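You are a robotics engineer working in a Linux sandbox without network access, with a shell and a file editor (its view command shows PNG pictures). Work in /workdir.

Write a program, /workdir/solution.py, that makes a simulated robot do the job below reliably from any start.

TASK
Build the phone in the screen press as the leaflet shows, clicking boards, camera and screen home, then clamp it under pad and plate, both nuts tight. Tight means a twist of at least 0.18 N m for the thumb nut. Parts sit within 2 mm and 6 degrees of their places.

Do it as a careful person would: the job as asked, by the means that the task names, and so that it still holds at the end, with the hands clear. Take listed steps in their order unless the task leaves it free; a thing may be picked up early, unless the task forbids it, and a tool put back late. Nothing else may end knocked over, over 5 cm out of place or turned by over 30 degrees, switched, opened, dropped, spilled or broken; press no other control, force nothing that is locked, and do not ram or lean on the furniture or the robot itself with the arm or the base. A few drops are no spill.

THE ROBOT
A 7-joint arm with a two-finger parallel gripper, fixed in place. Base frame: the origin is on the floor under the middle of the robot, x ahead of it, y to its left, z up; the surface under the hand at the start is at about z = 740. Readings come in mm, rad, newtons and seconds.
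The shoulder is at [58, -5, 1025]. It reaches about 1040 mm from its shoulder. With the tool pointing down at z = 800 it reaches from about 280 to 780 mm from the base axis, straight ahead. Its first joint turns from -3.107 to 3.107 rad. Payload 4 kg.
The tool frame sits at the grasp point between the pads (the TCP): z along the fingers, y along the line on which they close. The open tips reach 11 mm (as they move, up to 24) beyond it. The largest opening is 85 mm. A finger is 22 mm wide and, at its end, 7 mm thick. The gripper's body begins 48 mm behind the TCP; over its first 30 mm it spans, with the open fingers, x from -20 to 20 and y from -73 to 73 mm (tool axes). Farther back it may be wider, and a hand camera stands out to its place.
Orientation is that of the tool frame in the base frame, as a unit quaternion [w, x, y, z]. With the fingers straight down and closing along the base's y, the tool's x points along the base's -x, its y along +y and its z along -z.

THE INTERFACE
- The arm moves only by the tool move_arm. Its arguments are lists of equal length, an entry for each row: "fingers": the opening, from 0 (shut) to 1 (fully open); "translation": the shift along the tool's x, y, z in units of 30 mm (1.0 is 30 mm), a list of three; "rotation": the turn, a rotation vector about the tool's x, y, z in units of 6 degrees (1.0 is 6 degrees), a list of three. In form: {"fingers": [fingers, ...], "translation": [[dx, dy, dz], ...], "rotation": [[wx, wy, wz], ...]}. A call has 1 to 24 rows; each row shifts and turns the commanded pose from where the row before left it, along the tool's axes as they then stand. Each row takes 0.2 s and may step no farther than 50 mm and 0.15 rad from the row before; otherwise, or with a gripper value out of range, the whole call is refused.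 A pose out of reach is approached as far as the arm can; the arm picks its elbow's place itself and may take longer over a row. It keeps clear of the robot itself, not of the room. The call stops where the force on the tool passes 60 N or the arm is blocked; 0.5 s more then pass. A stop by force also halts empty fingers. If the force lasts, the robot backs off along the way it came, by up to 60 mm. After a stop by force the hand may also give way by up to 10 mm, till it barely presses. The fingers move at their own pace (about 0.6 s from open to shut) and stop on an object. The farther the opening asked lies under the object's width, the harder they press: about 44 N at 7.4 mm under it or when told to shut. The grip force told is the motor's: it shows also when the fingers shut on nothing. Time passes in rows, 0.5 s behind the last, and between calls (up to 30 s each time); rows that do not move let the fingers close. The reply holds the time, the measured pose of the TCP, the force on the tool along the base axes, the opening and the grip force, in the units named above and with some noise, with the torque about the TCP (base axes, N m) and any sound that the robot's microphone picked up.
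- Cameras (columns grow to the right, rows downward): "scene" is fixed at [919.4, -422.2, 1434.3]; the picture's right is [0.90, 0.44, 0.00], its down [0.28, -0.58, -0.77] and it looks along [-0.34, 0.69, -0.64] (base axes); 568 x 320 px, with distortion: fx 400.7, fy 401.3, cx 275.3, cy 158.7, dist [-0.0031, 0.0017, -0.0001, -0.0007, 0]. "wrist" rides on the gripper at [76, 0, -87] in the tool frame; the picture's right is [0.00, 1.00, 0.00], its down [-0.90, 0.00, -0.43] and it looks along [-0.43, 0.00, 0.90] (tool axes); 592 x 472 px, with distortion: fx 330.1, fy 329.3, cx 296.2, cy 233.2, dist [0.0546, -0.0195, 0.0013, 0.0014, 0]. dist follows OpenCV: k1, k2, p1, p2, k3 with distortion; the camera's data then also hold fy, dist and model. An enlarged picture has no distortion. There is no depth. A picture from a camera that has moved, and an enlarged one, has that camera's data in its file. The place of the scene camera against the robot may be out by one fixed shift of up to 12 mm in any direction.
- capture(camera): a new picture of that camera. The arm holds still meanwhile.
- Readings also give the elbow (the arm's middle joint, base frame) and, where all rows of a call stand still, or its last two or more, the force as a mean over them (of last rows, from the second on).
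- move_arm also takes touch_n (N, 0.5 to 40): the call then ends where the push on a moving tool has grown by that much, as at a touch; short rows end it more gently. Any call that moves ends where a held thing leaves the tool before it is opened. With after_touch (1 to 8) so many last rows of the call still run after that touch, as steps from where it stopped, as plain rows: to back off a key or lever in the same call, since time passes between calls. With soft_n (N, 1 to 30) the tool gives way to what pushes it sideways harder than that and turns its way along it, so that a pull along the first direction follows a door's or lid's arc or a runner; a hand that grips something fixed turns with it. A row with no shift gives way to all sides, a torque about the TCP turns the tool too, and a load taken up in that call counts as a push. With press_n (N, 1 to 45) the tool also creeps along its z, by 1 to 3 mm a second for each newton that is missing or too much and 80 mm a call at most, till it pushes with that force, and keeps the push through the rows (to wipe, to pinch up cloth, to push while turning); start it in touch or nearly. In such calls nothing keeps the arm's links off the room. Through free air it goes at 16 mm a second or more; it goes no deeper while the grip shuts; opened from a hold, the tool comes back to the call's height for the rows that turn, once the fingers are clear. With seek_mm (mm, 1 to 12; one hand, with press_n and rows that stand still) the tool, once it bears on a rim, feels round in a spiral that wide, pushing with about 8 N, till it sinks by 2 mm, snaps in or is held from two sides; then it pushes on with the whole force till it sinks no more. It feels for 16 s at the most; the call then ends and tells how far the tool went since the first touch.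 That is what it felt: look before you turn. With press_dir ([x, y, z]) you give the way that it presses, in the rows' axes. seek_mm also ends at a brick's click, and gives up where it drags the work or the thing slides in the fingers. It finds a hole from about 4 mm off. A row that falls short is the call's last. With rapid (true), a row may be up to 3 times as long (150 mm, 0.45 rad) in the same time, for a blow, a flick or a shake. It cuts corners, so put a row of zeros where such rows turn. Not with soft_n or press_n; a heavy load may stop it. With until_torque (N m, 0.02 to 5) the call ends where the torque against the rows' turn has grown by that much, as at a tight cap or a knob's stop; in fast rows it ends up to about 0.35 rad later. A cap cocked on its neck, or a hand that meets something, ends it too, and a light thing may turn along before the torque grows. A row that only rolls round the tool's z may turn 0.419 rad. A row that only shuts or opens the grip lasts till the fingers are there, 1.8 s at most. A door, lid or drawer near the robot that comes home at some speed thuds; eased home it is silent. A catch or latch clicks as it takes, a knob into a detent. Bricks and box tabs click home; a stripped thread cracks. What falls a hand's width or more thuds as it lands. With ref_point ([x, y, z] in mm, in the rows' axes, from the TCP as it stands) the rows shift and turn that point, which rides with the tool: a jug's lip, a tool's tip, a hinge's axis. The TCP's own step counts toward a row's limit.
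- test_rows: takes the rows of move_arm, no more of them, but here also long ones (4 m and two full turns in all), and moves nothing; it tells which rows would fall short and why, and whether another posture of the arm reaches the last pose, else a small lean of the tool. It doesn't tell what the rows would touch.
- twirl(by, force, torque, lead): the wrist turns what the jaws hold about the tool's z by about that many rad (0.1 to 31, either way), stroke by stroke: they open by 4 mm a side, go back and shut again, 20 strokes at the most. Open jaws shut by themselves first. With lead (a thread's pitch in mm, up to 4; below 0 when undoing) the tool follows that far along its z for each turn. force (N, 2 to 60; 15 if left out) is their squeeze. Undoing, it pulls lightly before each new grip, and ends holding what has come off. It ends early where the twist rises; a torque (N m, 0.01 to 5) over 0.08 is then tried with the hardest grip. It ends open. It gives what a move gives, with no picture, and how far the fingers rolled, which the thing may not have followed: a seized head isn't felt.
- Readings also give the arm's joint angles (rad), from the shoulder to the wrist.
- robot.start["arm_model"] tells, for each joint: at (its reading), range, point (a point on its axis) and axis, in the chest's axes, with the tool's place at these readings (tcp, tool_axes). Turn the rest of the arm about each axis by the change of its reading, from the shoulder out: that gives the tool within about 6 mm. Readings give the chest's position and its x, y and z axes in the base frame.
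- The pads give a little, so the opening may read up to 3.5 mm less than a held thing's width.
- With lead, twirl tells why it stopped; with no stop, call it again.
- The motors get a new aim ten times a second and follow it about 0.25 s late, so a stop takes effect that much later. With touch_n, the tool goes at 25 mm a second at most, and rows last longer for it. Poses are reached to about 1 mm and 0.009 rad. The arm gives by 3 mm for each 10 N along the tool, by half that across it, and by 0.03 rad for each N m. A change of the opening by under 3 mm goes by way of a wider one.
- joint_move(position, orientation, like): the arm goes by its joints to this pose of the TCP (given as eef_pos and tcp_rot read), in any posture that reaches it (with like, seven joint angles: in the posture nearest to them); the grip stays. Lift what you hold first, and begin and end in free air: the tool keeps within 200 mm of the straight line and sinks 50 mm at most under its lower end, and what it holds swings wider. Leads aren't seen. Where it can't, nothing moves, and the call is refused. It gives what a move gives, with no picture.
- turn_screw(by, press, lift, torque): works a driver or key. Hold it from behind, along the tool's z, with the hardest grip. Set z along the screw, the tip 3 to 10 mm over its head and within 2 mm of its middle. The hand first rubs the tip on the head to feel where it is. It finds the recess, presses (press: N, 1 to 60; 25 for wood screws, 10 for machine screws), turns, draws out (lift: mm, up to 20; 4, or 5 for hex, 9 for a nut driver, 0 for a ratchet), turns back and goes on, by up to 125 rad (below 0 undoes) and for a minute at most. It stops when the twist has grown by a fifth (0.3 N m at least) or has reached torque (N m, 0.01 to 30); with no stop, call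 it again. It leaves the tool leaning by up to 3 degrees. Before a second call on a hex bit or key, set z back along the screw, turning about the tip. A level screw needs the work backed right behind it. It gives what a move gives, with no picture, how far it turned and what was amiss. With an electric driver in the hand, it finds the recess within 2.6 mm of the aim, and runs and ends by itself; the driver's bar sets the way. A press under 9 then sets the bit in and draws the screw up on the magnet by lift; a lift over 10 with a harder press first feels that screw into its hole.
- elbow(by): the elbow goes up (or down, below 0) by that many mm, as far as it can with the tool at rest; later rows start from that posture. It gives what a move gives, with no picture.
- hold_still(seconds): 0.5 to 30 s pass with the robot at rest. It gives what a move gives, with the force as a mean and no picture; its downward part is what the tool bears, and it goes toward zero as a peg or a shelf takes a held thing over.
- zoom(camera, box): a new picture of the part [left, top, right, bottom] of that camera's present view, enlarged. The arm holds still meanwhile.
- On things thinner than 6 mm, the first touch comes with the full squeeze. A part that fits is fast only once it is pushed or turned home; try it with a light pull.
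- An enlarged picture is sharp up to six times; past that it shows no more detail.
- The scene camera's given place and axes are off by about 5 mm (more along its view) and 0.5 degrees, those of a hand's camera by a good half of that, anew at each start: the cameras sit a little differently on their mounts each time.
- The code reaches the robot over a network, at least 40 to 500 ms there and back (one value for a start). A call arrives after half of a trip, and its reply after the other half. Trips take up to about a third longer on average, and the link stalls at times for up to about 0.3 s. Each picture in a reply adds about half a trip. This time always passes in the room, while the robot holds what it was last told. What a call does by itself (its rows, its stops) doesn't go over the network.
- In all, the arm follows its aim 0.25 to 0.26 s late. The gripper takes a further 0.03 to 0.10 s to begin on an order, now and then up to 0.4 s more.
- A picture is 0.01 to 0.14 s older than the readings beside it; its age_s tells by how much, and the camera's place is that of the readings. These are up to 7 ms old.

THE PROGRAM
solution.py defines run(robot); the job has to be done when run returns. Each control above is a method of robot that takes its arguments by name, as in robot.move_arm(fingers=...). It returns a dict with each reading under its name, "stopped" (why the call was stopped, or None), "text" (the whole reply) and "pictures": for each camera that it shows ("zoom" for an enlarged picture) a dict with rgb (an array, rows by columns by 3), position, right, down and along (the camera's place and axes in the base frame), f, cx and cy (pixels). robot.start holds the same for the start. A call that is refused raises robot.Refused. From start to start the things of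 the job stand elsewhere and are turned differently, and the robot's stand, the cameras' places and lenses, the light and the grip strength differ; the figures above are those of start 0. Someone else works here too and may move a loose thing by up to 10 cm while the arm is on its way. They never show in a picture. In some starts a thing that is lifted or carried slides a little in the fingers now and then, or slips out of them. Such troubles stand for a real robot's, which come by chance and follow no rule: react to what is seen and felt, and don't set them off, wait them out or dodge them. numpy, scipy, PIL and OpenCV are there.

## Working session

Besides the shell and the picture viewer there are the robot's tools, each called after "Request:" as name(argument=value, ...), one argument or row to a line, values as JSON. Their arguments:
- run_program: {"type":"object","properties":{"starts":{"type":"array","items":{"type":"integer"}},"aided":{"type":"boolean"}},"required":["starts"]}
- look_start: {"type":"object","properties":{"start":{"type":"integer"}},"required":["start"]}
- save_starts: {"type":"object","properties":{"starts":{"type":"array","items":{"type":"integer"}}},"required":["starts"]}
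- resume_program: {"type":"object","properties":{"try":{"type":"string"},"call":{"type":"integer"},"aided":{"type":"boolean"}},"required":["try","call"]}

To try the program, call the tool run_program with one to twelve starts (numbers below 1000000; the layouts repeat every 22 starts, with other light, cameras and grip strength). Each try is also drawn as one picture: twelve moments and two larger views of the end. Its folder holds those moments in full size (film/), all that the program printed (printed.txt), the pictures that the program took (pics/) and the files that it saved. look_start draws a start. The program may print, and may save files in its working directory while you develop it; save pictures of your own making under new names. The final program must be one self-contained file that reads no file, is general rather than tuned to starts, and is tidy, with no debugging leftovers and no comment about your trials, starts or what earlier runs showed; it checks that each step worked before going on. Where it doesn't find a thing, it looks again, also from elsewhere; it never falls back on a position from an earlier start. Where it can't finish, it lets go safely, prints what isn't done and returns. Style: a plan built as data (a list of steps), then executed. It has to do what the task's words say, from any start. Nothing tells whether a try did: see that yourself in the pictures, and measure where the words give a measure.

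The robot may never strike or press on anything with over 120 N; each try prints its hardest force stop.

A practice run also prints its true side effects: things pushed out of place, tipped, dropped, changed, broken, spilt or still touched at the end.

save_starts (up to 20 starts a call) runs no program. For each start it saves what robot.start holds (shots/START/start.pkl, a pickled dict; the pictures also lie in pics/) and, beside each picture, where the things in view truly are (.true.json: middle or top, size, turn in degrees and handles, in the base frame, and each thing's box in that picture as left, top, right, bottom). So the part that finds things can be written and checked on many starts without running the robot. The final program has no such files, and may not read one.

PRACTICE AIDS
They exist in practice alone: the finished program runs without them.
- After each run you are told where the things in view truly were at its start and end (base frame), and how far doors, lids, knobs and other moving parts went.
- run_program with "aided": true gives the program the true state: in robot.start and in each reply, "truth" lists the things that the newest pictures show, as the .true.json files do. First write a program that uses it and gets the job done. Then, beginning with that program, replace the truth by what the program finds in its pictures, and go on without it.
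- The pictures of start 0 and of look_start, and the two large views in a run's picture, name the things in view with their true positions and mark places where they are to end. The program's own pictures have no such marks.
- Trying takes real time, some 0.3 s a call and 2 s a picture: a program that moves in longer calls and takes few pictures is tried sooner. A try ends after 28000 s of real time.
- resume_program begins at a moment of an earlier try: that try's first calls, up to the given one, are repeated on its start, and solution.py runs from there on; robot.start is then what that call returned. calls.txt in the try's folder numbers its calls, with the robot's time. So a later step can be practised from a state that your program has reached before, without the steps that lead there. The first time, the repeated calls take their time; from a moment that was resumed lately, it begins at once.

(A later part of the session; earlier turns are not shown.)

```bash
cd /workdir; grep -n -v -E "level q|review press" runs/025_start97/printed.txt | sed -n '76,112p' | cut -c1-170; echo; grep -n -v -E "level q|review press" runs/025_start94/printed.txt | sed -n '/^101:/,$p' | grep -v -E "look|comb" | head -50 | cut -c1-150
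```

```text
87:  look housing q 0.86 err [-0.8  0.4 -0.2] yaw 0 tilt 0/0 
89:  look main board q 0.78 err [-1.1  0.6  1.3] yaw -0 tilt 10/8 
91:  aside main board to [146.  24.   6.] yaw 90.0 tilt 0.0
92:  pick main board q 0.72 moved [ 0.58 -0.33  0.  ] skew 0.0 slant 9.56 cost 0.0
93:   closed 35.1 16.1 [-0.26  0.   -0.1 ] [ 0.01  0.03 -0.06]
94:    ! 337 stopped in row 13: the held thing left the tool; the commanded pose is now the measured one
95:seat (housing): the arm was stopped on its way: stopped in row 13: the held thing left the tool; the commanded pose is now the measured one
97:== seat (housing) t=399 calls=343 pics=155
98:  look housing q 0.77 err [-0.7  0.  -0.4] yaw 0 tilt 0/0 
100:  pick housing q 0.86 moved [ 0.16 -0.04 -0.  ] skew 0.0 slant 0.0 cost 0.0
101:   closed 60.0 14.1 [ 0.74  0.   -0.02] [-0.17 -0.1   0.4 ]
102:   gauge q 0.83 [ 1.1  -0.33  0.19 -0.3   0.13  0.18] err [-0.8 -0.1  0.1] yaw 0 tilt 0/0
103:   base press q 0.83 [ 0.13  0.15 -0.04] lack 0
104:   down [-0.12  0.6   4.61] slack 1.0 [0.4 0.2 1.1]
105:   ring [0.44 0.88 4.42] [1.1 0.5 2.9]
106:   ring [0.92 1.69 4.42] [0.9 0.3 4.1]
107:   touch [0.03 0.01 4.9 ] [-0.14  0.16  4.02] 0
108:   rub [-1.    1.17  4.8 ] [-0.6  1.   2. ] 0
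109:   rub [-0.57  0.31  4.8 ] [-0.7 -1.8  2.5] 0
110:   push [-0.27  0.42  4.4 ] [-0.37  0.31  7.89] 0
111:seat (housing): the housing does not lie flat in its place
113:== seat (housing) t=461 calls=390 pics=162
114:  look housing q 0.7 err [-1.2  0.  -0.2] yaw 0 tilt 0/0 
116:  pick housing q 0.81 moved [0.35 0.16 0.  ] skew 0.0 slant 0.0 cost 0.0
117:   closed 60.0 15.6 [ 0.4  -0.    0.19] [-0.03  0.08  0.08]
118:    ! 403 stopped in row 3: the held thing left the tool; the commanded pose is now the measured one
119:seat (housing): the arm was stopped on its way: stopped in row 3: the held thing left the tool; the commanded pose is now the measured one
121:== seat (housing) t=484 calls=409 pics=167
122:  look housing q 0.77 err [-1.   0.4 -0.1] yaw 1 tilt 0/0 
124:  pick housing q 0.85 moved [0.1  0.16 0.  ] skew 0.0 slant 0.0 cost 0.0
125:   closed 59.9 15.6 [-0.36  0.    0.08] [ 0.05  0.11 -0.19]
126:   gauge q 0.84 [ 1.11 -0.4   0.05  0.36  0.27 -0.04] err [-0.8 -0.1  0.1] yaw 0 tilt 1/1
127:   base press q 0.73 [ 0.23 -0.19 -0.02] lack 0
128:   down [0.26 0.54 4.75] slack 1.0 [-0.1  0.1  0. ]
129:   ring [0.91 0.83 4.55] [ 0.7 -0.5  2.9]
130:   ring [0.05 0.17 4.56] [ 1.1 -0.1  3. ]
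131:   touch [-0.18 -1.17  4.7 ] [0.43 0.03 2.94] 0

114:  aside main board to [146.  12.   6.] yaw 90.0 tilt 0.0
115:  pick main board q 0.88 moved [ 0.28  0.07 -0.  ] skew 0.0 slant 0.0 cost 0.0
116:   closed 38.7 22.3 [-0.16  0.   -0.17] [ 0.16 -0.12  0.04]
119:  aside main board to [146.  12.   6.] yaw 90.0 tilt 0.0
120:  pick main board q 0.88 moved [ 0.09  0.24 -0.  ] skew 0.0 slant 0.0 cost 0.0
121:   closed 39.0 22.4 [0.39 0.   0.43] [-0.06  0.3   0.55]
124:  aside main board to [146.  12.   6.] yaw 90.0 tilt 0.0
125:  pick main board q 0.9 moved [0.42 0.41 0.  ] skew 0.0 slant 0.0 cost 0.0
126:   closed 38.6 22.4 [-0.83 -0.   -0.07] [ 0.13 -0.11  0.3 ]
129:  aside main board to [146.  12.   6.] yaw 90.0 tilt 0.0
130:  pick main board q 0.9 moved [ 0.17 -0.1  -0.  ] skew 0.0 slant 0.0 cost 0.0
131:   closed 39.2 22.7 [-0.17 -0.    0.63] [-0.82  0.51  1.37]
135:  aside main board to [146.  12.   6.] yaw 90.0 tilt 0.0
136:  pick main board q 0.91 moved [0.15 0.42 0.  ] skew 0.0 slant 0.0 cost 0.0
137:   closed 38.7 22.6 [ 0.93 -0.   -0.67] [ 0.08 -0.15  0.08]
140:  aside main board to [146.  12.   6.] yaw 90.0 tilt 0.0
141:  pick main board q 0.9 moved [ 0.37  0.1  -0.  ] skew 0.0 slant 0.0 cost 0.0
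142:   closed 38.6 23.2 [-0.48 -0.    0.63] [-0.11  0.15  0.37]
146:  aside main board to [146.  12.   6.] yaw 90.0 tilt 0.0
147:  pick main board q 0.95 moved [0.55 0.43 0.  ] skew 0.0 slant 0.0 cost 0.0
148:   closed 38.9 22.9 [ 0.36 -0.    0.73] [0.01 0.01 0.51]
151:seat (main board): the main board does not come to lie in a way that suits
153:== seat (main board) t=1173 calls=544 pics=157
156:  aside main board to [146.  12.   6.] yaw 90.0 tilt 0.0
157:  pick main board q 0.9 moved [ 0.21  0.16 -0.  ] skew 0.0 slant 0.0 cost 0.0
158:   closed 39.1 22.8 [ 0.3  -0.    0.73] [-0.05  0.15  1.37]
161:  aside main board to [146.  12.   6.] yaw 90.0 tilt 0.0
162:  pick main board q 0.89 moved [ 0.39 -0.14 -0.  ] skew 0.0 slant 0.0 cost 0.0
163:   closed 38.6 22.4 [0.31 0.   0.23] [-0.16  0.04  0.29]
167:  aside main board to [146.  12.   6.] yaw 90.0 tilt 0.0
168:  pick main board q 0.93 moved [ 0.12  0.26 -0.  ] skew 0.0 slant 0.0 cost 0.0
169:   closed 38.9 22.8 [-0.07  0.   -0.27] [-0.06  0.28  0.74]
173:  aside main board to [146.  12.   6.] yaw 90.0 tilt 0.0
174:  pick main board q 0.92 moved [ 0.38  0.22 -0.  ] skew 0.0 slant 0.0 cost 0.0
175:   closed 39.0 22.6 [-0.32 -0.   -0.47] [ 0.11 -0.29  0.12]
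178:  aside main board to [146.  12.   6.] yaw 90.0 tilt 0.0
179:  pick main board q 0.91 moved [ 0.25  0.15 -0.  ] skew 0.0 slant 0.0 cost 0.0
180:   closed 38.8 23.0 [0.34 0.   0.43] [ 0.08  0.03 -0.17]
183:  aside main board to [146.  12.   6.] yaw 90.0 tilt 0.0
184:  pick main board q 0.93 moved [0.1 0.3 0. ] skew 0.0 slant 0.0 cost 0.0
185:   closed 38.8 22.1 [ 0.35 -0.   -0.87] [ 0.15 -0.17  0.21]
188:  aside main board to [146.  12.   6.] yaw 90.0 tilt 0.0
189:  pick main board q 0.89 moved [ 0.24  0.09 -0.  ] skew 0.0 slant 0.0 cost 0.0
190:   closed 38.7 22.3 [ 0.13 -0.    0.33] [ 0.12 -0.16  0.07]
193:seat (main board): the main board does not come to lie in a way that suits
195:== seat (main board) t=1512 calls=716 pics=186
199:  aside main board to [146.  12.   6.] yaw 90.0 tilt 0.0
200:  pick main board q 0.9 moved [ 0.29  0.01 -0.  ] skew 0.0 slant 0.0 cost 0.0
201:   closed 38.8 22.0 [-0.21 -0.    0.23] [-0.16  0.15  0.08]
204:  aside main board to [146.  12.   6.] yaw 90.0 tilt 0.0
```

```bash
cd /workdir; cat src/40_vision.py
```

```text
# -------------------------------------------------------------------- vision

# Hue with its tolerance (degrees), then the ranges of saturation and value.
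COLOURS = {
    "blue": (203, 14, (0.4, 9), (0.15, 9)),
    "navy": (226, 14, (0.25, 9), (0.15, 9)),
    "lilac": (225, 25, (0.13, 0.6), (0.3, 9)),
    "green": (140, 32, (0.3, 9), (0.1, 9)),
    "mint": (135, 45, (0.09, 0.5), (0.3, 9)),
    "lime": (78, 14, (0.45, 9), (0.25, 9)),
    "yellow": (51, 11, (0.45, 9), (0.3, 9)),
    "straw": (45, 18, (0.15, 9), (0.3, 9)),
    "gold": (43, 13, (0.27, 9), (0.15, 9)),
    "brass": (95, 68, (0.2, 9), (0.07, 9)),
    "orange": (29, 11, (0.4, 9), (0.3, 9)),
    "peach": (32, 18, (0.22, 0.75), (0.3, 9)),
    "red": (0, 18, (0.35, 9), (0.2, 9)),
    "pink": (0, 25, (0.15, 0.6), (0.3, 9)),
    "black": (0, 180, (-9, 9), (-9, 0.3)),
    "slate": (0, 180, (-9, 0.48), (-9, 0.55)),
    "pale": (0, 180, (-9, 0.27), (0.33, 9)),
}


def ramp(values, low, high, softness):
    return np.clip(0.5 + np.minimum(values - low, high - values) / softness, 0, 1)


def likeness(hsv, colour):
    hue, spread, saturations, values = COLOURS[colour]
    return (ramp(abs(wrap(hsv[..., 0] - hue)), -99, spread + (spread == 180) * 99, 10)
            * ramp(hsv[..., 1], *saturations, 0.12) * ramp(hsv[..., 2], *values, 0.16))


class View:
    """A picture with its camera, and with the parts of it that are hidden."""

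    def __init__(self, picture, mount=np.eye(4), gains=np.ones(3)):
        self.raw = picture["rgb"]
        self.focal = np.array([picture["f"], picture.get("fy", picture["f"])])
        self.centre = np.array([picture["cx"], picture["cy"]])
        self.distortion = np.array(picture.get("dist", np.zeros(5)), float)
        self.told = shift(*picture["position"])
        axes = np.array([picture["right"], picture["down"], picture["along"]]).T
        self.told[:3, :3] = Rotation.from_matrix(axes).as_matrix()
        self.open = np.ones(self.raw.shape[:2], np.float32)
        self.open[[0, -1]] = self.open[:, [0, -1]] = 0
        self.correct(mount, gains)

    def correct(self, mount, gains):
        """Allow for the way the camera sits on its mount and for its colour cast."""
        self.pose = self.told @ mount
        self.rgb = (self.raw * gains / 255).astype(np.float32)
        self.hsv = cv2.cvtColor(self.rgb, cv2.COLOR_RGB2HSV)
        self.maps = {}

    @property
    def eye(self):
        return self.pose[:3, 3]

    def project(self, points):
        local = (points - self.eye) @ self.pose[:3, :3]
        x, y = (local[..., k] / np.maximum(local[..., 2], 1.0) for k in (0, 1))
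        k1, k2, p1, p2, _ = self.distortion
        r2 = np.minimum(x * x + y * y, 2.0)
        radial = 1 + r2 * (k1 + r2 * k2)
        bent = np.stack([x * radial + 2 * p1 * x * y + p2 * (r2 + 2 * x * x),
                         y * radial + 2 * p2 * x * y + p1 * (r2 + 2 * y * y)], axis=-1)
        return bent * self.focal + self.centre

    def rays(self, pixels):
        bent = ((np.asarray(pixels, float) - self.centre) / self.focal).reshape(-1, 1, 2)
        straight = cv2.undistortPoints(bent, np.eye(3), self.distortion).reshape(-1, 2)
        return unit(np.c_[straight, np.ones(len(straight))] @ self.pose[:3, :3].T)

    def pixel_size(self, point):
        return float((point - self.eye) @ self.pose[:3, 2] / self.focal[0])

    def read(self, image, points):
        pixels = self.project(points).astype(np.float32)
        values = cv2.remap(image, pixels.reshape(len(pixels), -1, 2), None, cv2.INTER_LINEAR)
        return values.reshape(pixels.shape[:-1] + image.shape[2:])

    def colour(self, name):
        if name not in self.maps:
            self.maps[name] = likeness(self.hsv, name).astype(np.float32)
        return self.maps[name]

    def hide(self, pose, box, margin=0.8):
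        """Blank out a box that stands between the camera and the work."""
        points = carry(pose, corners(*((low - margin, high + margin) for low, high in box)))
        outline = cv2.convexHull(np.clip(self.project(points), -9e3, 9e3).round().astype(np.int32))
        cv2.fillConvexPoly(self.open, outline, 0.0)

    def without(self, things):
        """The same picture with those things blanked out."""
        other = copy.copy(self)
        other.open = self.open.copy()
        for thing in things:
            x, y, z = thing.model.size
            other.hide(thing.pose, ((-x / 2, x / 2), (-y / 2, y / 2), (z / 2, z)), 0.3)
        return other


def crossing(origins, rays):
    """The point nearest to all of the rays."""
    across = [np.eye(3) - np.outer(ray, ray) for ray in rays]
    return np.linalg.lstsq(sum(across), sum(a @ o for a, o in zip(across, origins)), rcond=None)[0]


def blend(agreements):
    return np.exp(np.mean([np.log(0.12 + 0.88 * value) for value in agreements], axis=0))


def colour_match(model, pose, view):
    """How well the picture has the model's colours where they belong."""
    if isinstance(model, Nut):
        return float(view.read(view.colour("brass"), carry(pose, circle(8, 11, 16))).mean())
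    agreements = []
    for name, wanted, points in model.colours:
        points = carry(pose, points)
        shown = view.read(view.open, points) > 0.9
        if shown.sum() > 2:
            share = view.read(view.colour(name), points)[shown].mean()
            agreements.append(share if wanted else 1 - share)
    return float(blend(agreements)) if agreements else 0.5


def scan(model, views, frame, reach, count, finest=1.0):
    """Level poses within `reach` of the frame whose colours suit the model, best first, with scores."""
    cell = max(finest, model.radius / 24)
    border = math.ceil(1.15 * (model.radius + 6) / cell) + 1
    nx, ny = np.ceil(np.broadcast_to(reach, 2) / cell).astype(int)
    xs, ys = np.meshgrid(*(np.arange(-n - border, n + border + 1) * cell for n in (nx, ny)))
    ground = carry(frame, np.dstack([xs, ys, np.full(xs.shape, model.size[2])]))
    period = 180 if model.symmetric else 360
    yaws = np.arange(0, 1 if isinstance(model, Nut) else period, np.clip(round(90 * cell / model.radius), 5, 15))
    yaws = wrap(yaws, period)
    scores, weights = np.zeros((len(yaws), 2 * ny + 1, 2 * nx + 1), np.float32), 0.02
    for view in views:
        shown = view.read(view.open, ground)
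        layers = [view.read(view.colour(name), ground) for name, _, _ in model.colours]
        layers = [cv2.blur(layer if wanted else 1 - layer, (2, 2), anchor=(0, 0)) * shown + 0.2 * (1 - shown)
                  for layer, (_, wanted, _) in zip(layers, model.colours)]
        weight = (cv2.blur(shown, (border, border)) * unit(view.eye - ground)[..., 2])[border:-border, border:-border] ** 4
        weights = weights + weight
        for score, yaw in zip(scores, yaws):
            agreements = []
            for layer, (_, _, points) in zip(layers, model.colours):
                cells = np.floor(carry(turn(Z, yaw), points)[:, :2] / cell).astype(int) + border
                agreements.append(sum(layer[j:j + 2 * ny + 1, i:i + 2 * nx + 1] for i, j in cells) / len(cells))
            parallax = np.ones((2 * int(5 / cell) + 1,) * 2) if len(views) > 1 else np.ones((1, 1))
            score += weight * cv2.blur(cv2.dilate(blend(agreements), parallax), parallax.shape)
    scores /= weights
    found = []
    apart = math.ceil(max(model.size[:2].min() / 2, 12 * (len(views) > 1)) / cell)
    for _ in range(count):
        k, j, i = np.unravel_index(scores.argmax(), scores.shape)
        found.append((float(scores[k, j, i]), frame @ level_pose(((i - nx) * cell, (j - ny) * cell, 0), yaws[k])))
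        alike = abs(wrap(yaws - yaws[k], period)) < (50 if len(views) == 1 else 360)
        scores[alike, max(j - apart, 0):j + apart + 1, max(i - apart, 0):i + apart + 1] = 0
    return found


def lengthwise(edges):
    return abs(edges["tangent"][:, 0]) > abs(edges["tangent"][:, 1])


def trace_edges(model, pose, view, window):
    """Find the model's edges in the picture, within `window` mm of where they are expected."""
    edges = model.edges_seen_from(carry(inverse(pose), view.eye), window)
    if not len(edges["point"]):
        return None
    points = carry(pose, edges["point"])
    tangents, normals = (edges[key] @ pose[:3, :3].T for key in ("tangent", "normal"))
    step = max(window / 9, 0.5 * view.pixel_size(place_of(pose)))
    across = np.arange(-math.ceil(window / step) - 2, math.ceil(window / step) + 3) * step
    along = edges["length"][:, None] * np.array([-0.3, 0, 0.3])
    grid = (points[:, None, None] + along[:, :, None, None] * tangents[:, None, None]
            + across[:, None] * normals[:, None, None])
    shown = view.read(view.open, grid)[:, :, 2:-2].min(axis=(1, 2)) > 0.9
    profile = view.read(view.rgb, grid).mean(axis=1) ** 0.7
    slope = profile[:, 2:] - profile[:, :-2]
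    strength = np.linalg.norm(slope, axis=2)
    strength[slope.sum(axis=2) * edges["contrast"][:, None] > 0] *= 0.15
    inner = across[1:-1]
    peaks = (strength[:, 1:-1] >= strength[:, :-2]) & (strength[:, 1:-1] >= strength[:, 2:])
    liking = np.sqrt(strength[:, 1:-1]) * np.exp(-0.5 * (inner[1:-1] / (0.75 * max(window, step))) ** 2) * peaks
    best, row = liking.argmax(axis=1) + 1, np.arange(len(points))
    low, peak, high = (strength[row, best + k] for k in (-1, 0, 1))
    offset = inner[best] + step * np.clip(0.5 * (low - high) / np.minimum(low - 2 * peak + high, -1e-6), -0.5, 0.5)
    planes = unit(np.cross(points + offset[:, None] * normals - view.eye, tangents))
    traced = dict(point=points, plane=planes, miss=((points - view.eye) * planes).sum(axis=1),
                  weight=np.clip((peak * (liking.max(axis=1) > 0) - 0.012) / 0.05, 0, 1), lengthwise=lengthwise(edges))
    return {key: value[shown] for key, value in traced.items()} if shown.any() else None


def trace_all(model, pose, views, window):
    traces = [traced for view in views if (traced := trace_edges(model, pose, view, window))]
    return {key: np.concatenate([one[key] for one in traces]) for key in traces[0]} if traces else None


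def quality_of(model, pose, views, tolerance):
    """From 0 to 1: how well the pictures bear out the model's colours and its edges, lengthwise and across."""
    traced = trace_all(model, pose, views, 3 * tolerance)
    if not traced:
        return 0.0
    hits = traced["weight"] * np.exp(-(traced["miss"] / tolerance) ** 2)
    shares = [hits[traced["lengthwise"] == way].sum() / max((traced["lengthwise"] == way).sum(),
                                                            0.2 * (lengthwise(model.edges) == way).sum() * len(views))
              for way in (True, False)]
    sharpness = 2 * shares[0] * shares[1] / max(sum(shares), 1e-6)
    return float(sharpness * math.sqrt(max(colour_match(model, pose, view) for view in views)))


def motion_rows(traced, pivot):
    return np.c_[traced["plane"], np.cross(traced["point"] - pivot, traced["plane"])]


def robust_step(rows, misses, weights, scale, stiffness, pull):
    """A least-squares step that gives little weight to outliers."""
    step = np.zeros(rows.shape[1])
    for _ in range(4):
        trust = weights / (1 + ((misses + rows @ step) / scale) ** 2) ** 2 / scale ** 2
        normal = (rows * trust[:, None]).T @ rows + np.diag(stiffness)
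        step = -np.linalg.solve(normal, rows.T @ (trust * misses) + stiffness * pull)
    return step


def fit(model, start, views, window=3.0, z_slack=5.0, tilt_slack=8.0):
    """Move the model until its edges lie on those in the pictures; gives pose and quality."""
    stiffness = 4 / np.array([5, 5, z_slack, math.radians(tilt_slack), math.radians(tilt_slack), 0.2]) ** 2
    finest = max(0.55, 1.6 * min(view.pixel_size(place_of(start)) for view in views))
    pose = start
    for size in np.r_[window, np.geomspace(max(window, finest), finest, 6), finest]:
        traced = trace_all(model, pose, views, size)
        if not traced:
            return start, 0.0
        pose = nudged(pose, robust_step(motion_rows(traced, place_of(pose)), traced["miss"], traced["weight"],
                                        size * 0.55, stiffness, difference(start, pose)))
    return pose, quality_of(model, pose, views, 0.6 * finest)


def best_of(results):
    return max(results, key=lambda result: result[1])


def calibrate(model, pose, views):
    """Find how the camera really sits on its mount, from views of a level thing of known height."""
    marks = model.edges["point"][::6]
    sightings = [view.project(carry(locate(model, [view], pose, 22)[0], marks)) for view in views]

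    def misses(guess):
        for view in views:
            view.pose = view.told @ shift(*guess[3:6]) @ spin(guess[6:] / 200)
        points = carry(pose @ level_pose((*guess[:2], 0), guess[2]), marks)
        return np.ravel([view.project(points) - seen for view, seen in zip(views, sightings)])

    best = least_squares(misses, np.zeros(9), loss="soft_l1").x
    pose, mount = pose @ level_pose((*best[:2], 0), best[2]), shift(*best[3:6]) @ spin(best[6:] / 200)
    stiffness = 1 / np.array([99, 99, 1e-3, 1e-5, 1e-5, 9, 9, 9, 9, 0.1, 0.1, 0.1]) ** 2
    for size in (3, 2, 1.5, 1.2, 1, 1, 1):
        rows, traces = [], []
        for view in views:
            view.pose = view.told @ mount
            if traced := trace_edges(model, pose, view, size):
                of_camera = motion_rows(traced, view.eye).reshape(-1, 3) @ view.pose[:3, :3]
                rows.append(np.c_[motion_rows(traced, place_of(pose)), -of_camera.reshape(-1, 6)])
                traces.append(traced)
        step = robust_step(np.vstack(rows), *(np.concatenate([t[key] for t in traces]) for key in ("miss", "weight")),
                           size * 0.5, stiffness, np.zeros(12))
        pose, mount = nudged(pose, step[:6]), mount @ shift(*step[6:9]) @ spin(step[9:])
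    return pose, mount


def sightings(model, views, frame, reach):
    """Scored poses, parallel to the frame, that the colours in the pictures suggest."""
    found = [scan(model, [view], frame, reach, 2) for view in views]
    paired = []
    for choice in itertools.product(*found):
        first = choice[0][1]
        if all(abs(wrap(angle_between(first, pose), 180 if model.symmetric else 360)) < 25 for _, pose in choice):
            tops = [carry(pose, Z * model.size[2]) for _, pose in choice]
            top = crossing([view.eye for view in views], [unit(top - view.eye) for top, view in zip(tops, views)])
            if len(views) > 1 and abs(top[2] - tops[0][2]) < 45:
                paired.append((np.mean([score for score, _ in choice]) + 0.05, shift(*(top - tops[0])) @ first))
    return paired + [one[0] for one in found]


def search_window(model):
    return float(np.clip(model.radius / 7, 2.0, 5.0))


def locate(model, views, guess, reach):
    """The best pose of a more or less level thing within `reach` of the guess, with its quality."""
    if isinstance(model, Nut):
        return locate_nut(model, views, guess, reach)
    starts = [guess] + [pose for _, pose in sightings(model, views, level_pose(place_of(guess), yaw_of(guess)), reach)]
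    pose, quality = best_of(fit(model, start, views, search_window(model), 20, 20) for start in starts)
    sight = np.mean([view.eye for view in views], axis=0) - place_of(pose)
    rises = (0, 4, -4, 8, -8) if quality < 0.65 else ()
    starts = [pose] + [level_pose(place_of(pose) + sight * rise / sight[2], yaw_of(pose)) for rise in rises]
    return best_of([(pose, quality)] + [fit(model, start, views, 0.6 * search_window(model), 20, 20) for start in starts])


def credit(model, pose, views, support):
    """From 0 to 1: whether all the model's colours show; a plain one also has to rest on the support."""
    shares = []
    for name, wanted, points in model.colours:
        points = carry(pose, points)
        shown = [(view, view.read(view.open, points) > 0.9) for view in views]
        seen = [view.read(view.colour(name), points)[part].mean() for view, part in shown if part.mean() > 0.3]
        if wanted and (seen or support):
            shares.append(max(seen, default=0.0))
    if not shares or tilt_of(pose) > (62 if model.size[1] > model.size[2] else 35):
        return 0.0
    if support is None:
        return float(np.clip((sorted(shares)[len(shares) // 5] - 0.1) / 0.4, 0.02, 1))
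    gap = support.clearance(carry(pose, model.hull(4)), -1)
    return float(np.clip((min(shares) - 0.45) / 0.35, 0.02, 1) * np.clip(min(gap + 4, 8 - gap) / 2, 0.02, 1))


SLANTS = [turn(Z, heading) @ turn(Y, tilt) @ turn(Z, -heading)
          for tilt, step in ((0, 360), (25, 60), (45, 40)) for heading in range(0, 360, step)]


def rummage(model, views, guess, reach, support=None):
    """A slower search, for a thing that may lie aslant or among clutter; gives pose and quality."""
    dice, results = np.random.default_rng(0), []

    def consider(start, window):
        pose, quality = fit(model, start, views, window, 20, 20)
        twins = [k for k, (other, _) in enumerate(results)
                 if np.linalg.norm(place_of(other) - place_of(pose)) < 1.5 and angle_between(other, pose) < 4]
        results.append(best_of([(pose, quality * credit(model, pose, views, support))]
                               + [results.pop(k) for k in twins[::-1]]))
        results.sort(key=lambda result: -result[1])

    def jostled(pose):
        sight = unit(views[dice.integers(len(views))].eye - place_of(pose))
        steps = [np.r_[sight * dice.normal(0, 5), 0, 0, 0],
                 np.r_[dice.normal(0, 2 + model.radius / 20, 2), 0, 0, 0, dice.normal(0, 0.1)],
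                 np.r_[0, 0, 0, dice.normal(0, 0.2, 2), 0]]
        return nudged(pose, dice.permutation(steps)[:dice.integers(1, 3)].sum(axis=0))

    window, frame = search_window(model), level_pose(place_of(guess), yaw_of(guess))
    consider(guess, window)
    for slants, rounds, enough in ((SLANTS[:1], 40, 0.62), (SLANTS, 80, 0)):
        seen = [one for slant in slants for one in sightings(model, views, frame @ slant, reach)]
        for _, start in sorted(seen, key=lambda one: -one[0])[:30]:
            consider(start, window)
        for _ in range(rounds):
            if results[0][1] < 0.8:
                consider(jostled(results[int(dice.exponential(1.5)) % len(results)][0]), window * dice.uniform(0.5, 1.2))
        if results[0][1] > enough:
            break
    return results[0]


def shows_marks(model, pose, views):
    """Whether the lines across a part's face show, which its back lacks."""
    traced = trace_all(Model(model.size, model.faces[1:]), pose, views, 1.0)
    hits = (traced["weight"] * np.exp(-(traced["miss"] / 0.4) ** 2))[~traced["lengthwise"]] if traced else ()
    return len(hits) > 0 and np.mean(hits) > 0.2


def shadow(nut, pose, view, scale):
    """The outline that a nut would have in the picture, made smaller by `scale`."""
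    mask = np.zeros(view.open[::scale, ::scale].shape, np.uint8)
    for drum in nut.drums():
        pixels = np.clip(view.project(carry(pose, drum)) / scale, -999, 999)
        cv2.fillConvexPoly(mask, cv2.convexHull((pixels * 8).astype(np.int32)), 1, shift=3)
    return mask.astype(np.float32)


def locate_nut(nut, views, guess, reach):
    """Try the nut's outline every way up on the brass in the pictures, then fit its edges."""
    scale, blobs = 4, []
    for view in views:
        brass = cv2.blur(view.colour("brass") * view.open, (scale, scale))[::scale, ::scale] > 0.5
        count, labels, stats, middles = cv2.connectedComponentsWithStats(
            cv2.morphologyEx(brass.astype(np.uint8), cv2.MORPH_OPEN, np.ones((3, 3))))
        pixel = scale * view.pixel_size(nut.middle(guess))
        away = np.linalg.norm(middles - view.project(nut.middle(guess)) / scale, axis=1) * pixel
        fitting = [k for k in range(1, count) if stats[k, 4] * pixel ** 2 > 150 and away[k] < reach + 12]
        if not fitting:
            return guess, 0.0
        blobs.append((labels == min(fitting, key=away.__getitem__)).astype(np.float32))

    def middle_of(masks):
        moments = [cv2.moments(mask) for mask in masks]
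        pixels = [scale * np.array([m["m10"], m["m01"]]) / max(m["m00"], 1) for m in moments]
        return crossing([view.eye for view in views], [view.rays(pixel)[0] for view, pixel in zip(views, pixels)])

    def overlap(pose):
        shares = []
        for view, blob in zip(views, blobs):
            mask = shadow(nut, pose, view, scale) * view.open[::scale, ::scale]
            shares.append((mask * blob).sum() / np.maximum(mask, blob).sum())
        return max(float(np.mean(shares)), 0.01)

    def placed(tilt, heading):
        pose = shift(*middle) @ turn(Z, heading) @ turn(Y, tilt) @ shift(z=-10)
        return shift(*(middle - middle_of([shadow(nut, pose, view, scale) for view in views]))) @ pose

    middle = middle_of(blobs)
    leaning = [placed(tilt, heading) for tilt in (25, 50, 70, 90, 125) for heading in range(0, 360, 15)]
    starts = [placed(0, 0), placed(180, 0)] + sorted(leaning, key=overlap)[-5:]
    results = [fit(nut, fit(nut, start, views, 2.5, 5, 25)[0], views, 1.2, 5, 25) for start in starts]
    pose, quality = best_of((pose, quality * overlap(pose)) for pose, quality in results)
    return level_pose(place_of(pose), heading_of(pose[:3, 2])) @ turn(Y, tilt_of(pose)), quality / overlap(pose) ** 0.5


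def white_balance(views):
    """Gains that make the bench's greys grey."""
    pixels = np.vstack([view.raw[::4, ::4].reshape(-1, 3) for view in views]).astype(float)
    low, high = pixels.min(axis=1), pixels.max(axis=1)
    greys = pixels[(low > 60) & (high < 245) & (low > 0.62 * high)]
    return 1 / np.median(greys / greys.mean(axis=1, keepdims=True), axis=0) if len(greys) > 200 else np.ones(3)


def textured_points(first, second):
    """Points of print that both pictures show."""
    sift, features = cv2.SIFT_create(contrastThreshold=0.025), []
    for view in (first, second):
        grey = (np.clip(view.rgb.mean(axis=2), 0, 1) * 255).astype(np.uint8)
        keys, descriptors = sift.detectAndCompute(grey, (view.open > 0.9).astype(np.uint8))
        if len(keys) < 2:
            return np.zeros((0, 3))
        features.append((view.rays([key.pt for key in keys]), descriptors))
    points = []
    for best, next_best in cv2.BFMatcher().knnMatch(features[0][1], features[1][1], k=2):
        rays = features[0][0][best.queryIdx], features[1][0][best.trainIdx]
        point = crossing([first.eye, second.eye], rays)
        if best.distance < 0.8 * next_best.distance and np.linalg.norm(np.cross(point - first.eye, rays[0])) < 2:
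            points.append(point)
    return np.reshape(points, (-1, 3))


def leaning_sheet(points, table):
    """The leaflet as a box of the relief, wide enough for wherever its edges may be, or None."""
    dice, members = np.random.default_rng(0), np.zeros(0)
    for _ in range(300 if len(points) > 15 else 0):
        a, b, c = dice.choice(points, 3, replace=False)
        normal = unit(np.cross(b - a, c - a))
        near = points[abs((points - a) @ normal) < 5]
        if 0.15 < abs(normal[2]) < 0.8 and len(near) > len(members):
            members = near
    if len(members) < 15:
        return None
    normal = np.linalg.svd(members - members.mean(axis=0))[2][2]
    normal *= np.sign(normal[2])
    frame = level_pose(members.mean(axis=0), heading_of(normal) + 90) @ spin(X * math.acos(normal[2]))
    left, right = np.percentile(carry(inverse(frame), members)[:, 0], (1, 99))
    width, length = LEAFLET
    foot = (table - frame[2, 3]) / frame[2, 1]
    half_width = max(width - (right - left) / 2, width / 2)
    return frame @ shift((left + right) / 2, foot + length / 2, 4), (half_width, length / 2 + 8)
```

```bash
cd /workdir; cat t_pics.py; sed -n 1,32p runs/025_start97/printed.txt | cut -c1-140; ls runs/025_start97/pics | sed -n 1,200p | grep png | head -70 | tr '\n' ' '
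```

```text
import sys,glob,cv2,numpy as np,os
# t_pics.py RUN START:first:count ...  (first = the pics= counter printed before)
run=sys.argv[1]; ims=[]
for a in sys.argv[2:]:
    s,first,count=map(int,a.split(':'))
    P=sorted((p for p in glob.glob(f'runs/{run}_start{s}/pics/*.png') if not os.path.basename(p).startswith('000_')),key=lambda p:int(os.path.basename(p).split('_')[0]))
    for p in P[first:first+count]:
        im=cv2.resize(cv2.imread(p),(370,295)); cv2.putText(im,f'{s} {os.path.basename(p)}',(2,14),0,0.5,(255,255,255),1,cv2.LINE_AA); ims.append(im)
while len(ims)%4: ims.append(ims[0]*0)
cv2.imwrite('v/m1.png',np.vstack([np.hstack(ims[k:k+4]) for k in range(0,len(ims),4)]))
    ! victim 0 0
== get bearings t=0 calls=0 pics=0
press [611.46 237.82 749.53] yaw -44.9 tilt 0.4 q 0.61 gains [0.94 1.   1.08]
leaflet [ 45.57 277.42 134.76] yaw 5.1 tilt 60.2 (np.float64(223.49684824876044), 161.0)
touch [766.14 766.14]
press [610.76 236.69 746.14] yaw -44.9 tilt 0.0 q 0.72 mount [-3.44 -0.13  0.94] [ 0.11  0.22 -0.06]
board [ -0.61 -40.08  -6.  ] yaw -0.0 tilt 0.0 q 0.73
  look battery q 0.85 err [-0.5 -0.2 -0.5] yaw -0 tilt 0/0 
       level q 0.85 dz 0.09 tilt 0.2 err [-0.5 -0.2 -0.4] yaw -0 tilt 0/0
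  look main board q 0.74 err [-1.2  0.3  0.3] yaw -0 tilt 9/8 
       level q 0.29 dz -4.71 tilt 9.36 err [-0.6 -1.1 -4.4] yaw 1 tilt 0/8
  look housing q 0.81 err [-0.7  0.3 -0.1] yaw 0 tilt 0/0 
       level q 0.81 dz -0.13 tilt 0.05 err [-0.7  0.3 -0.2] yaw 0 tilt 0/0
  look screen q 0.6 err [-1.5 -0.3 -0. ] yaw 0 tilt 1/0 
       level q 0.5 dz 0.56 tilt 0.69 err [-1.   0.3  0.5] yaw -0 tilt 0/0
  look plate q 0.91 err [-1.  -0.1 -0.2] yaw 0 tilt 2/0 
       level q 0.81 dz 0.34 tilt 1.56 err [-1.  -0.   0.1] yaw 0 tilt 0/0
  look charging board q 0.64 err [-0.4  0.4 -0.2] yaw 0 tilt 1/0 
       level q 0.62 dz -0.15 tilt 0.96 err [-0.5  0.4 -0.4] yaw 0 tilt 0/0
  look camera q 0.9 err [-1.2 -0.   0. ] yaw -0 tilt 2/0 
       level q 0.83 dz -0.36 tilt 2.07 err [-1.3 -0.1 -0.4] yaw 0 tilt 0/0
  look card reader q 0.83 err [-1.  -0.4  0.1] yaw -0 tilt 2/0 
       level q 0.73 dz -0.51 tilt 1.58 err [-1.1 -0.6 -0.4] yaw 0 tilt 0/0
  look motor q 0.85 err [-0.8  0.1 -0.1] yaw 0 tilt 1/0 
       level q 0.82 dz -0.27 tilt 1.27 err [-0.7  0.1 -0.4] yaw 0 tilt 0/0
  look speaker q 0.87 err [-1.2 -0.5 -0. ] yaw 0 tilt 1/0 
       level q 0.85 dz -0.31 tilt 0.63 err [-1.2 -0.6 -0.4] yaw 0 tilt 0/0
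  look pad q 0.82 err [-0.8 -0.1 -0.8] yaw 0 tilt 0/0 
       level q 0.49 dz 0.92 tilt 0.06 err [-0.8 -0.1  0.1] yaw 0 tilt 0/0
  look nut 1 q 0.0 err [-6.3  3.4  8.1] yaw 0 tilt 0/0 
  look nut 1 q 0.69 err [-0.7 -0.6  0.1] yaw 0 tilt 49/50 
  look nut 2 q 0.0 err [-6.3  3.4  8.1] yaw 0 tilt 0/0 
000_scene.png 000_wrist.png 002_scene.png 005_wrist.png 007_wrist.png 010_wrist.png 014_wrist.png 016_wrist.png 019_wrist.png 021_wrist.png 024_zoom.png 026_zoom.png 029_zoom.png 031_zoom.png 034_zoom.png 036_zoom.png 059_zoom.png 061_zoom.png 064_zoom.png 066_zoom.png 069_zoom.png 071_zoom.png 074_zoom.png 076_zoom.png 079_zoom.png 081_zoom.png 083_zoom.png 086_zoom.png 088_zoom.png 090_zoom.png 092_zoom.png 095_zoom.png 097_zoom.png 099_zoom.png 102_zoom.png 104_zoom.png 106_zoom.png 109_zoom.png 111_zoom.png 113_zoom.png 115_zoom.png 118_zoom.png 120_zoom.png 122_zoom.png 124_zoom.png 127_zoom.png 129_zoom.png 131_zoom.png 134_zoom.png 136_zoom.png 138_zoom.png 140_zoom.png 143_zoom.png 145_zoom.png 147_zoom.png 149_zoom.png 152_zoom.png 154_zoom.png 156_zoom.png 158_zoom.png 161_zoom.png 163_zoom.png 165_zoom.png 167_zoom.png 169_zoom.png 172_zoom.png 174_zoom.png 176_zoom.png 178_zoom.png 180_zoom.png 
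```

```bash
cd /workdir; grep -n -E "nut heights|^tighten|== tighten|closed" runs/025_start92/printed.txt | tail -12; sed -n '/== tighten/,$p' runs/025_start92/printed.txt | grep wring | head -24 | cut -c1-140; sed -n 256,262p runs/025_start95/printed.txt; grep -h -E "victim|edge push|lift|provoke" runs/025_start*/printed.txt | cut -c1-120
```

```text
238:   closed 48.1 12.5 [0.59 0.   0.52] [-0.17 -0.18  0.32]
250:   closed 26.5 12.1 [ 0.25 -0.    0.37] [-0.12 -0.01  0.12]
262:   closed 27.6 19.7 [ 0.04 -0.   -0.02] [-0.1  -0.03  0.  ]
266:   closed 24.7 9.7 [0.32 0.   0.31] [-0.12  0.02 -0.04]
270:   closed 26.3 12.2 [ 0.06 -0.    0.17] [-0.09  0.18 -0.13]
278:== tighten t=1727 calls=1072 pics=202
280:   nut heights [1.8 1.7]
283:   nut heights [0.3 0.2]
321:tighten: the nuts do not come tight on the plate
323:== tighten t=2871 calls=1883 pics=222
325:   nut heights [-0.2 -0.2]
365:   nut heights [-0.15 -0.1 ]
   wring [-0.02  0.02 -0.01 -0.03  0.03 -0.06  0.03 -0.02] [26.4 26.4 24.7 24.7 24.7 24.7 24.7 24.7 24.7] 4 0
   wring [-0.02 -0.01  0.02 -0.01 -0.03  0.    0.03  0.02] [24.9 24.9 24.9 24.9 24.9 24.9 24.9 24.9 24.9] 4 0
   wring [ 0.02 -0.01  0.    0.02  0.03  0.    0.    0.05] [26.9 26.9 26.3 24.7 24.7 24.7 24.7 24.7 24.7] 4 0
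   wring [-0.06  0.03  0.04  0.02  0.06  0.08  0.06  0.09] [26.9 25.9 24.7 24.7 24.7 24.7 24.7 24.7 24.7] 4 0
   wring [-0.05  0.05  0.14  0.12  0.07  0.12  0.13  0.05] [26.6 25.8 25.2 24.6 24.6 24.6 25.4 25.4 25.4] 4 0
   wring [-0.04  0.1   0.12  0.14  0.17  0.11  0.15  0.13] [27.  25.9 24.5 24.5 25.4 25.4 25.4 25.4 25.4] 4 0
   wring [-0.06  0.18  0.16  0.17  0.2   0.17  0.24  0.24] [26.6 25.9 25.1 25.1 25.1 25.1 25.1 25.1 25.1] 4 0
   wring [-0.07  0.16  0.2   0.2   0.14  0.01  0.02 -0.08] [27.  25.3 25.1 25.1 26.5 26.9 26.9 26.3 25.4] 4 0
   wring [-0.07  0.15  0.22  0.11  0.08 -0.02 -0.1   0.29] [26.4 25.4 25.2 26.2 26.6 26.6 26.3 25.5 25.2] 4 0
   wring [ 0.05 -0.07  0.19  0.13  0.15  0.1   0.01 -0.06] [26.8 26.1 25.6 25.1 25.7 26.1 26.5 26.5 26.4] 4 0
   wring [-0.13  0.12  0.12  0.1   0.08 -0.04 -0.09  0.2 ] [26.2 25.7 25.1 25.9 26.7 26.7 26.4 26.1 25. ] 4 0
   wring [ 0.02 -0.06 -0.08  0.22  0.11  0.16  0.11  0.02] [26.7 26.7 26.5 24.9 25.8 26.5 27.  27.  26.5] 4 0
   wring [ 0.    0.16  0.14  0.19  0.07  0.05 -0.08  0.16] [26.4 25.9 25.2 26.  26.9 26.9 26.9 26.2 24.7] 4 0
   wring [ 0.06  0.   -0.1   0.27  0.1   0.13  0.01 -0.04] [26.8 26.8 26.5 25.6 25.2 26.5 26.9 26.9 26.6] 4 0
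   wring [-0.03  0.16  0.19  0.16  0.15  0.04 -0.03 -0.1 ] [26.6 26.  24.8 25.7 26.3 26.8 26.8 26.4 25.1] 4 0
   wring [ 0.01  0.   -0.1   0.32  0.23  0.14  0.03 -0.05] [26.8 26.8 25.9 25.6 25.2 26.5 26.9 26.9 26.5] 4 0
   wring [-0.01 -0.05  0.27  0.18  0.17  0.09 -0.09 -0.1 ] [26.8 26.4 25.2 25.4 26.4 26.8 26.8 26.4 25.3] 4 0
   wring [ 0.09  0.06 -0.11  0.22  0.14  0.18  0.16  0.13] [26.6 26.6 26.6 25.5 25.2 25.2 26.5 26.6 26.6] 4 0
   wring [-0.03 -0.1   0.24  0.14  0.02 -0.02 -0.1  -0.09] [26.9 26.4 25.5 25.7 26.1 26.6 26.6 26.4 25.3] 4 0
   wring [ 0.18  0.03  0.01 -0.08  0.1   0.16  0.12  0.14] [26.2 26.8 26.8 26.8 26.  25.  25.6 26.6 26.7] 4 0
   wring [ 0.01 -0.17  0.3   0.1   0.14  0.05 -0.05 -0.11] [26.8 26.8 25.4 25.4 26.2 26.8 26.8 26.5 25.2] 4 0
   wring [ 0.16  0.09  0.05 -0.03 -0.08  0.24  0.21  0.12] [26.3 26.6 26.8 26.8 26.6 25.3 25.7 26.4 26.9] 4 0
   wring [ 0.19  0.14  0.06 -0.05 -0.06  0.19  0.14  0.01] [25.5 26.6 26.9 26.9 26.4 25.3 25.7 26.5 26.7] 4 0
   wring [ 0.13  0.04  0.04  0.03 -0.06  0.18  0.17  0.08] [25.7 26.6 26.7 26.7 26.6 25.7 25.7 26.5 26.7] 4 0
  review press q 0.53 [ 0.11 -0.09  0.    0.   -0.   -0.1 ]
== run down (nut 1) t=1313 calls=859 pics=225
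  look nut 1 q 0.59 err [-0.9 -0.5 -0.3] yaw 0 tilt 177/180 
  look nut 1 q 0.64 err [-0.3 -0.8 -5.7] yaw 0 tilt 1/180 
       level q 0.63 dz -0.34 tilt 1.38 err [-0.5 -0.8 -6. ] yaw 0 tilt 0/180
  pick nut 1 q 0.69 moved [-0.18  0.25  0.  ] skew 0.0 slant 0.0 cost 0.0
   closed 27.1 19.6 [-0.19 -0.   -0.13] [ 0.06 -0.18  0.03]
    ! victim main board main board
    ! edge push (0, np.float64(-23.5)) -0.65 1 0
    ! edge push (0, np.float64(23.5)) -0.05 1 0
    ! edge push (np.float64(21.5), 0) 0.35 1 0
    ! lift 0 [-0.05 -1.28  3.41] 0.0 1 0
    ! lift 1 [ 0.84 -1.17  2.35] 0.0 1 0
    ! lift 2 [ 0.4  -1.15  0.86] 0.0 1 0
    ! lift 3 [-0.21  0.02 -0.01] 0.0 1 0
    ! lift 4 [ 0.52 -0.03  0.15] 0.0 1 0
    ! lift 5 [ 0.32 -0.1   0.  ] 0.0 1 0
    ! lift 6 [0.11 0.06 0.01] 0.0 1 0
    ! lift 7 [ 0.15 -0.06  0.18] 0.0 1 0
    ! victim 0 0
    ! victim 0 0
    ! victim speaker charging board
    ! victim 0 0
    ! victim 0 0
    ! victim charging board charging board
    ! victim 0 0
    ! victim 0 0
    ! victim 0 0
```

```bash
cd /workdir; python t_pics.py 025 97:36:4 97:140:4 95:225:4; python - <<'EOF'
import cv2
im=cv2.imread('/workdir/v/m1.png'); print(im.shape)
EOF
```

```text
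(885, 1480, 3)
```

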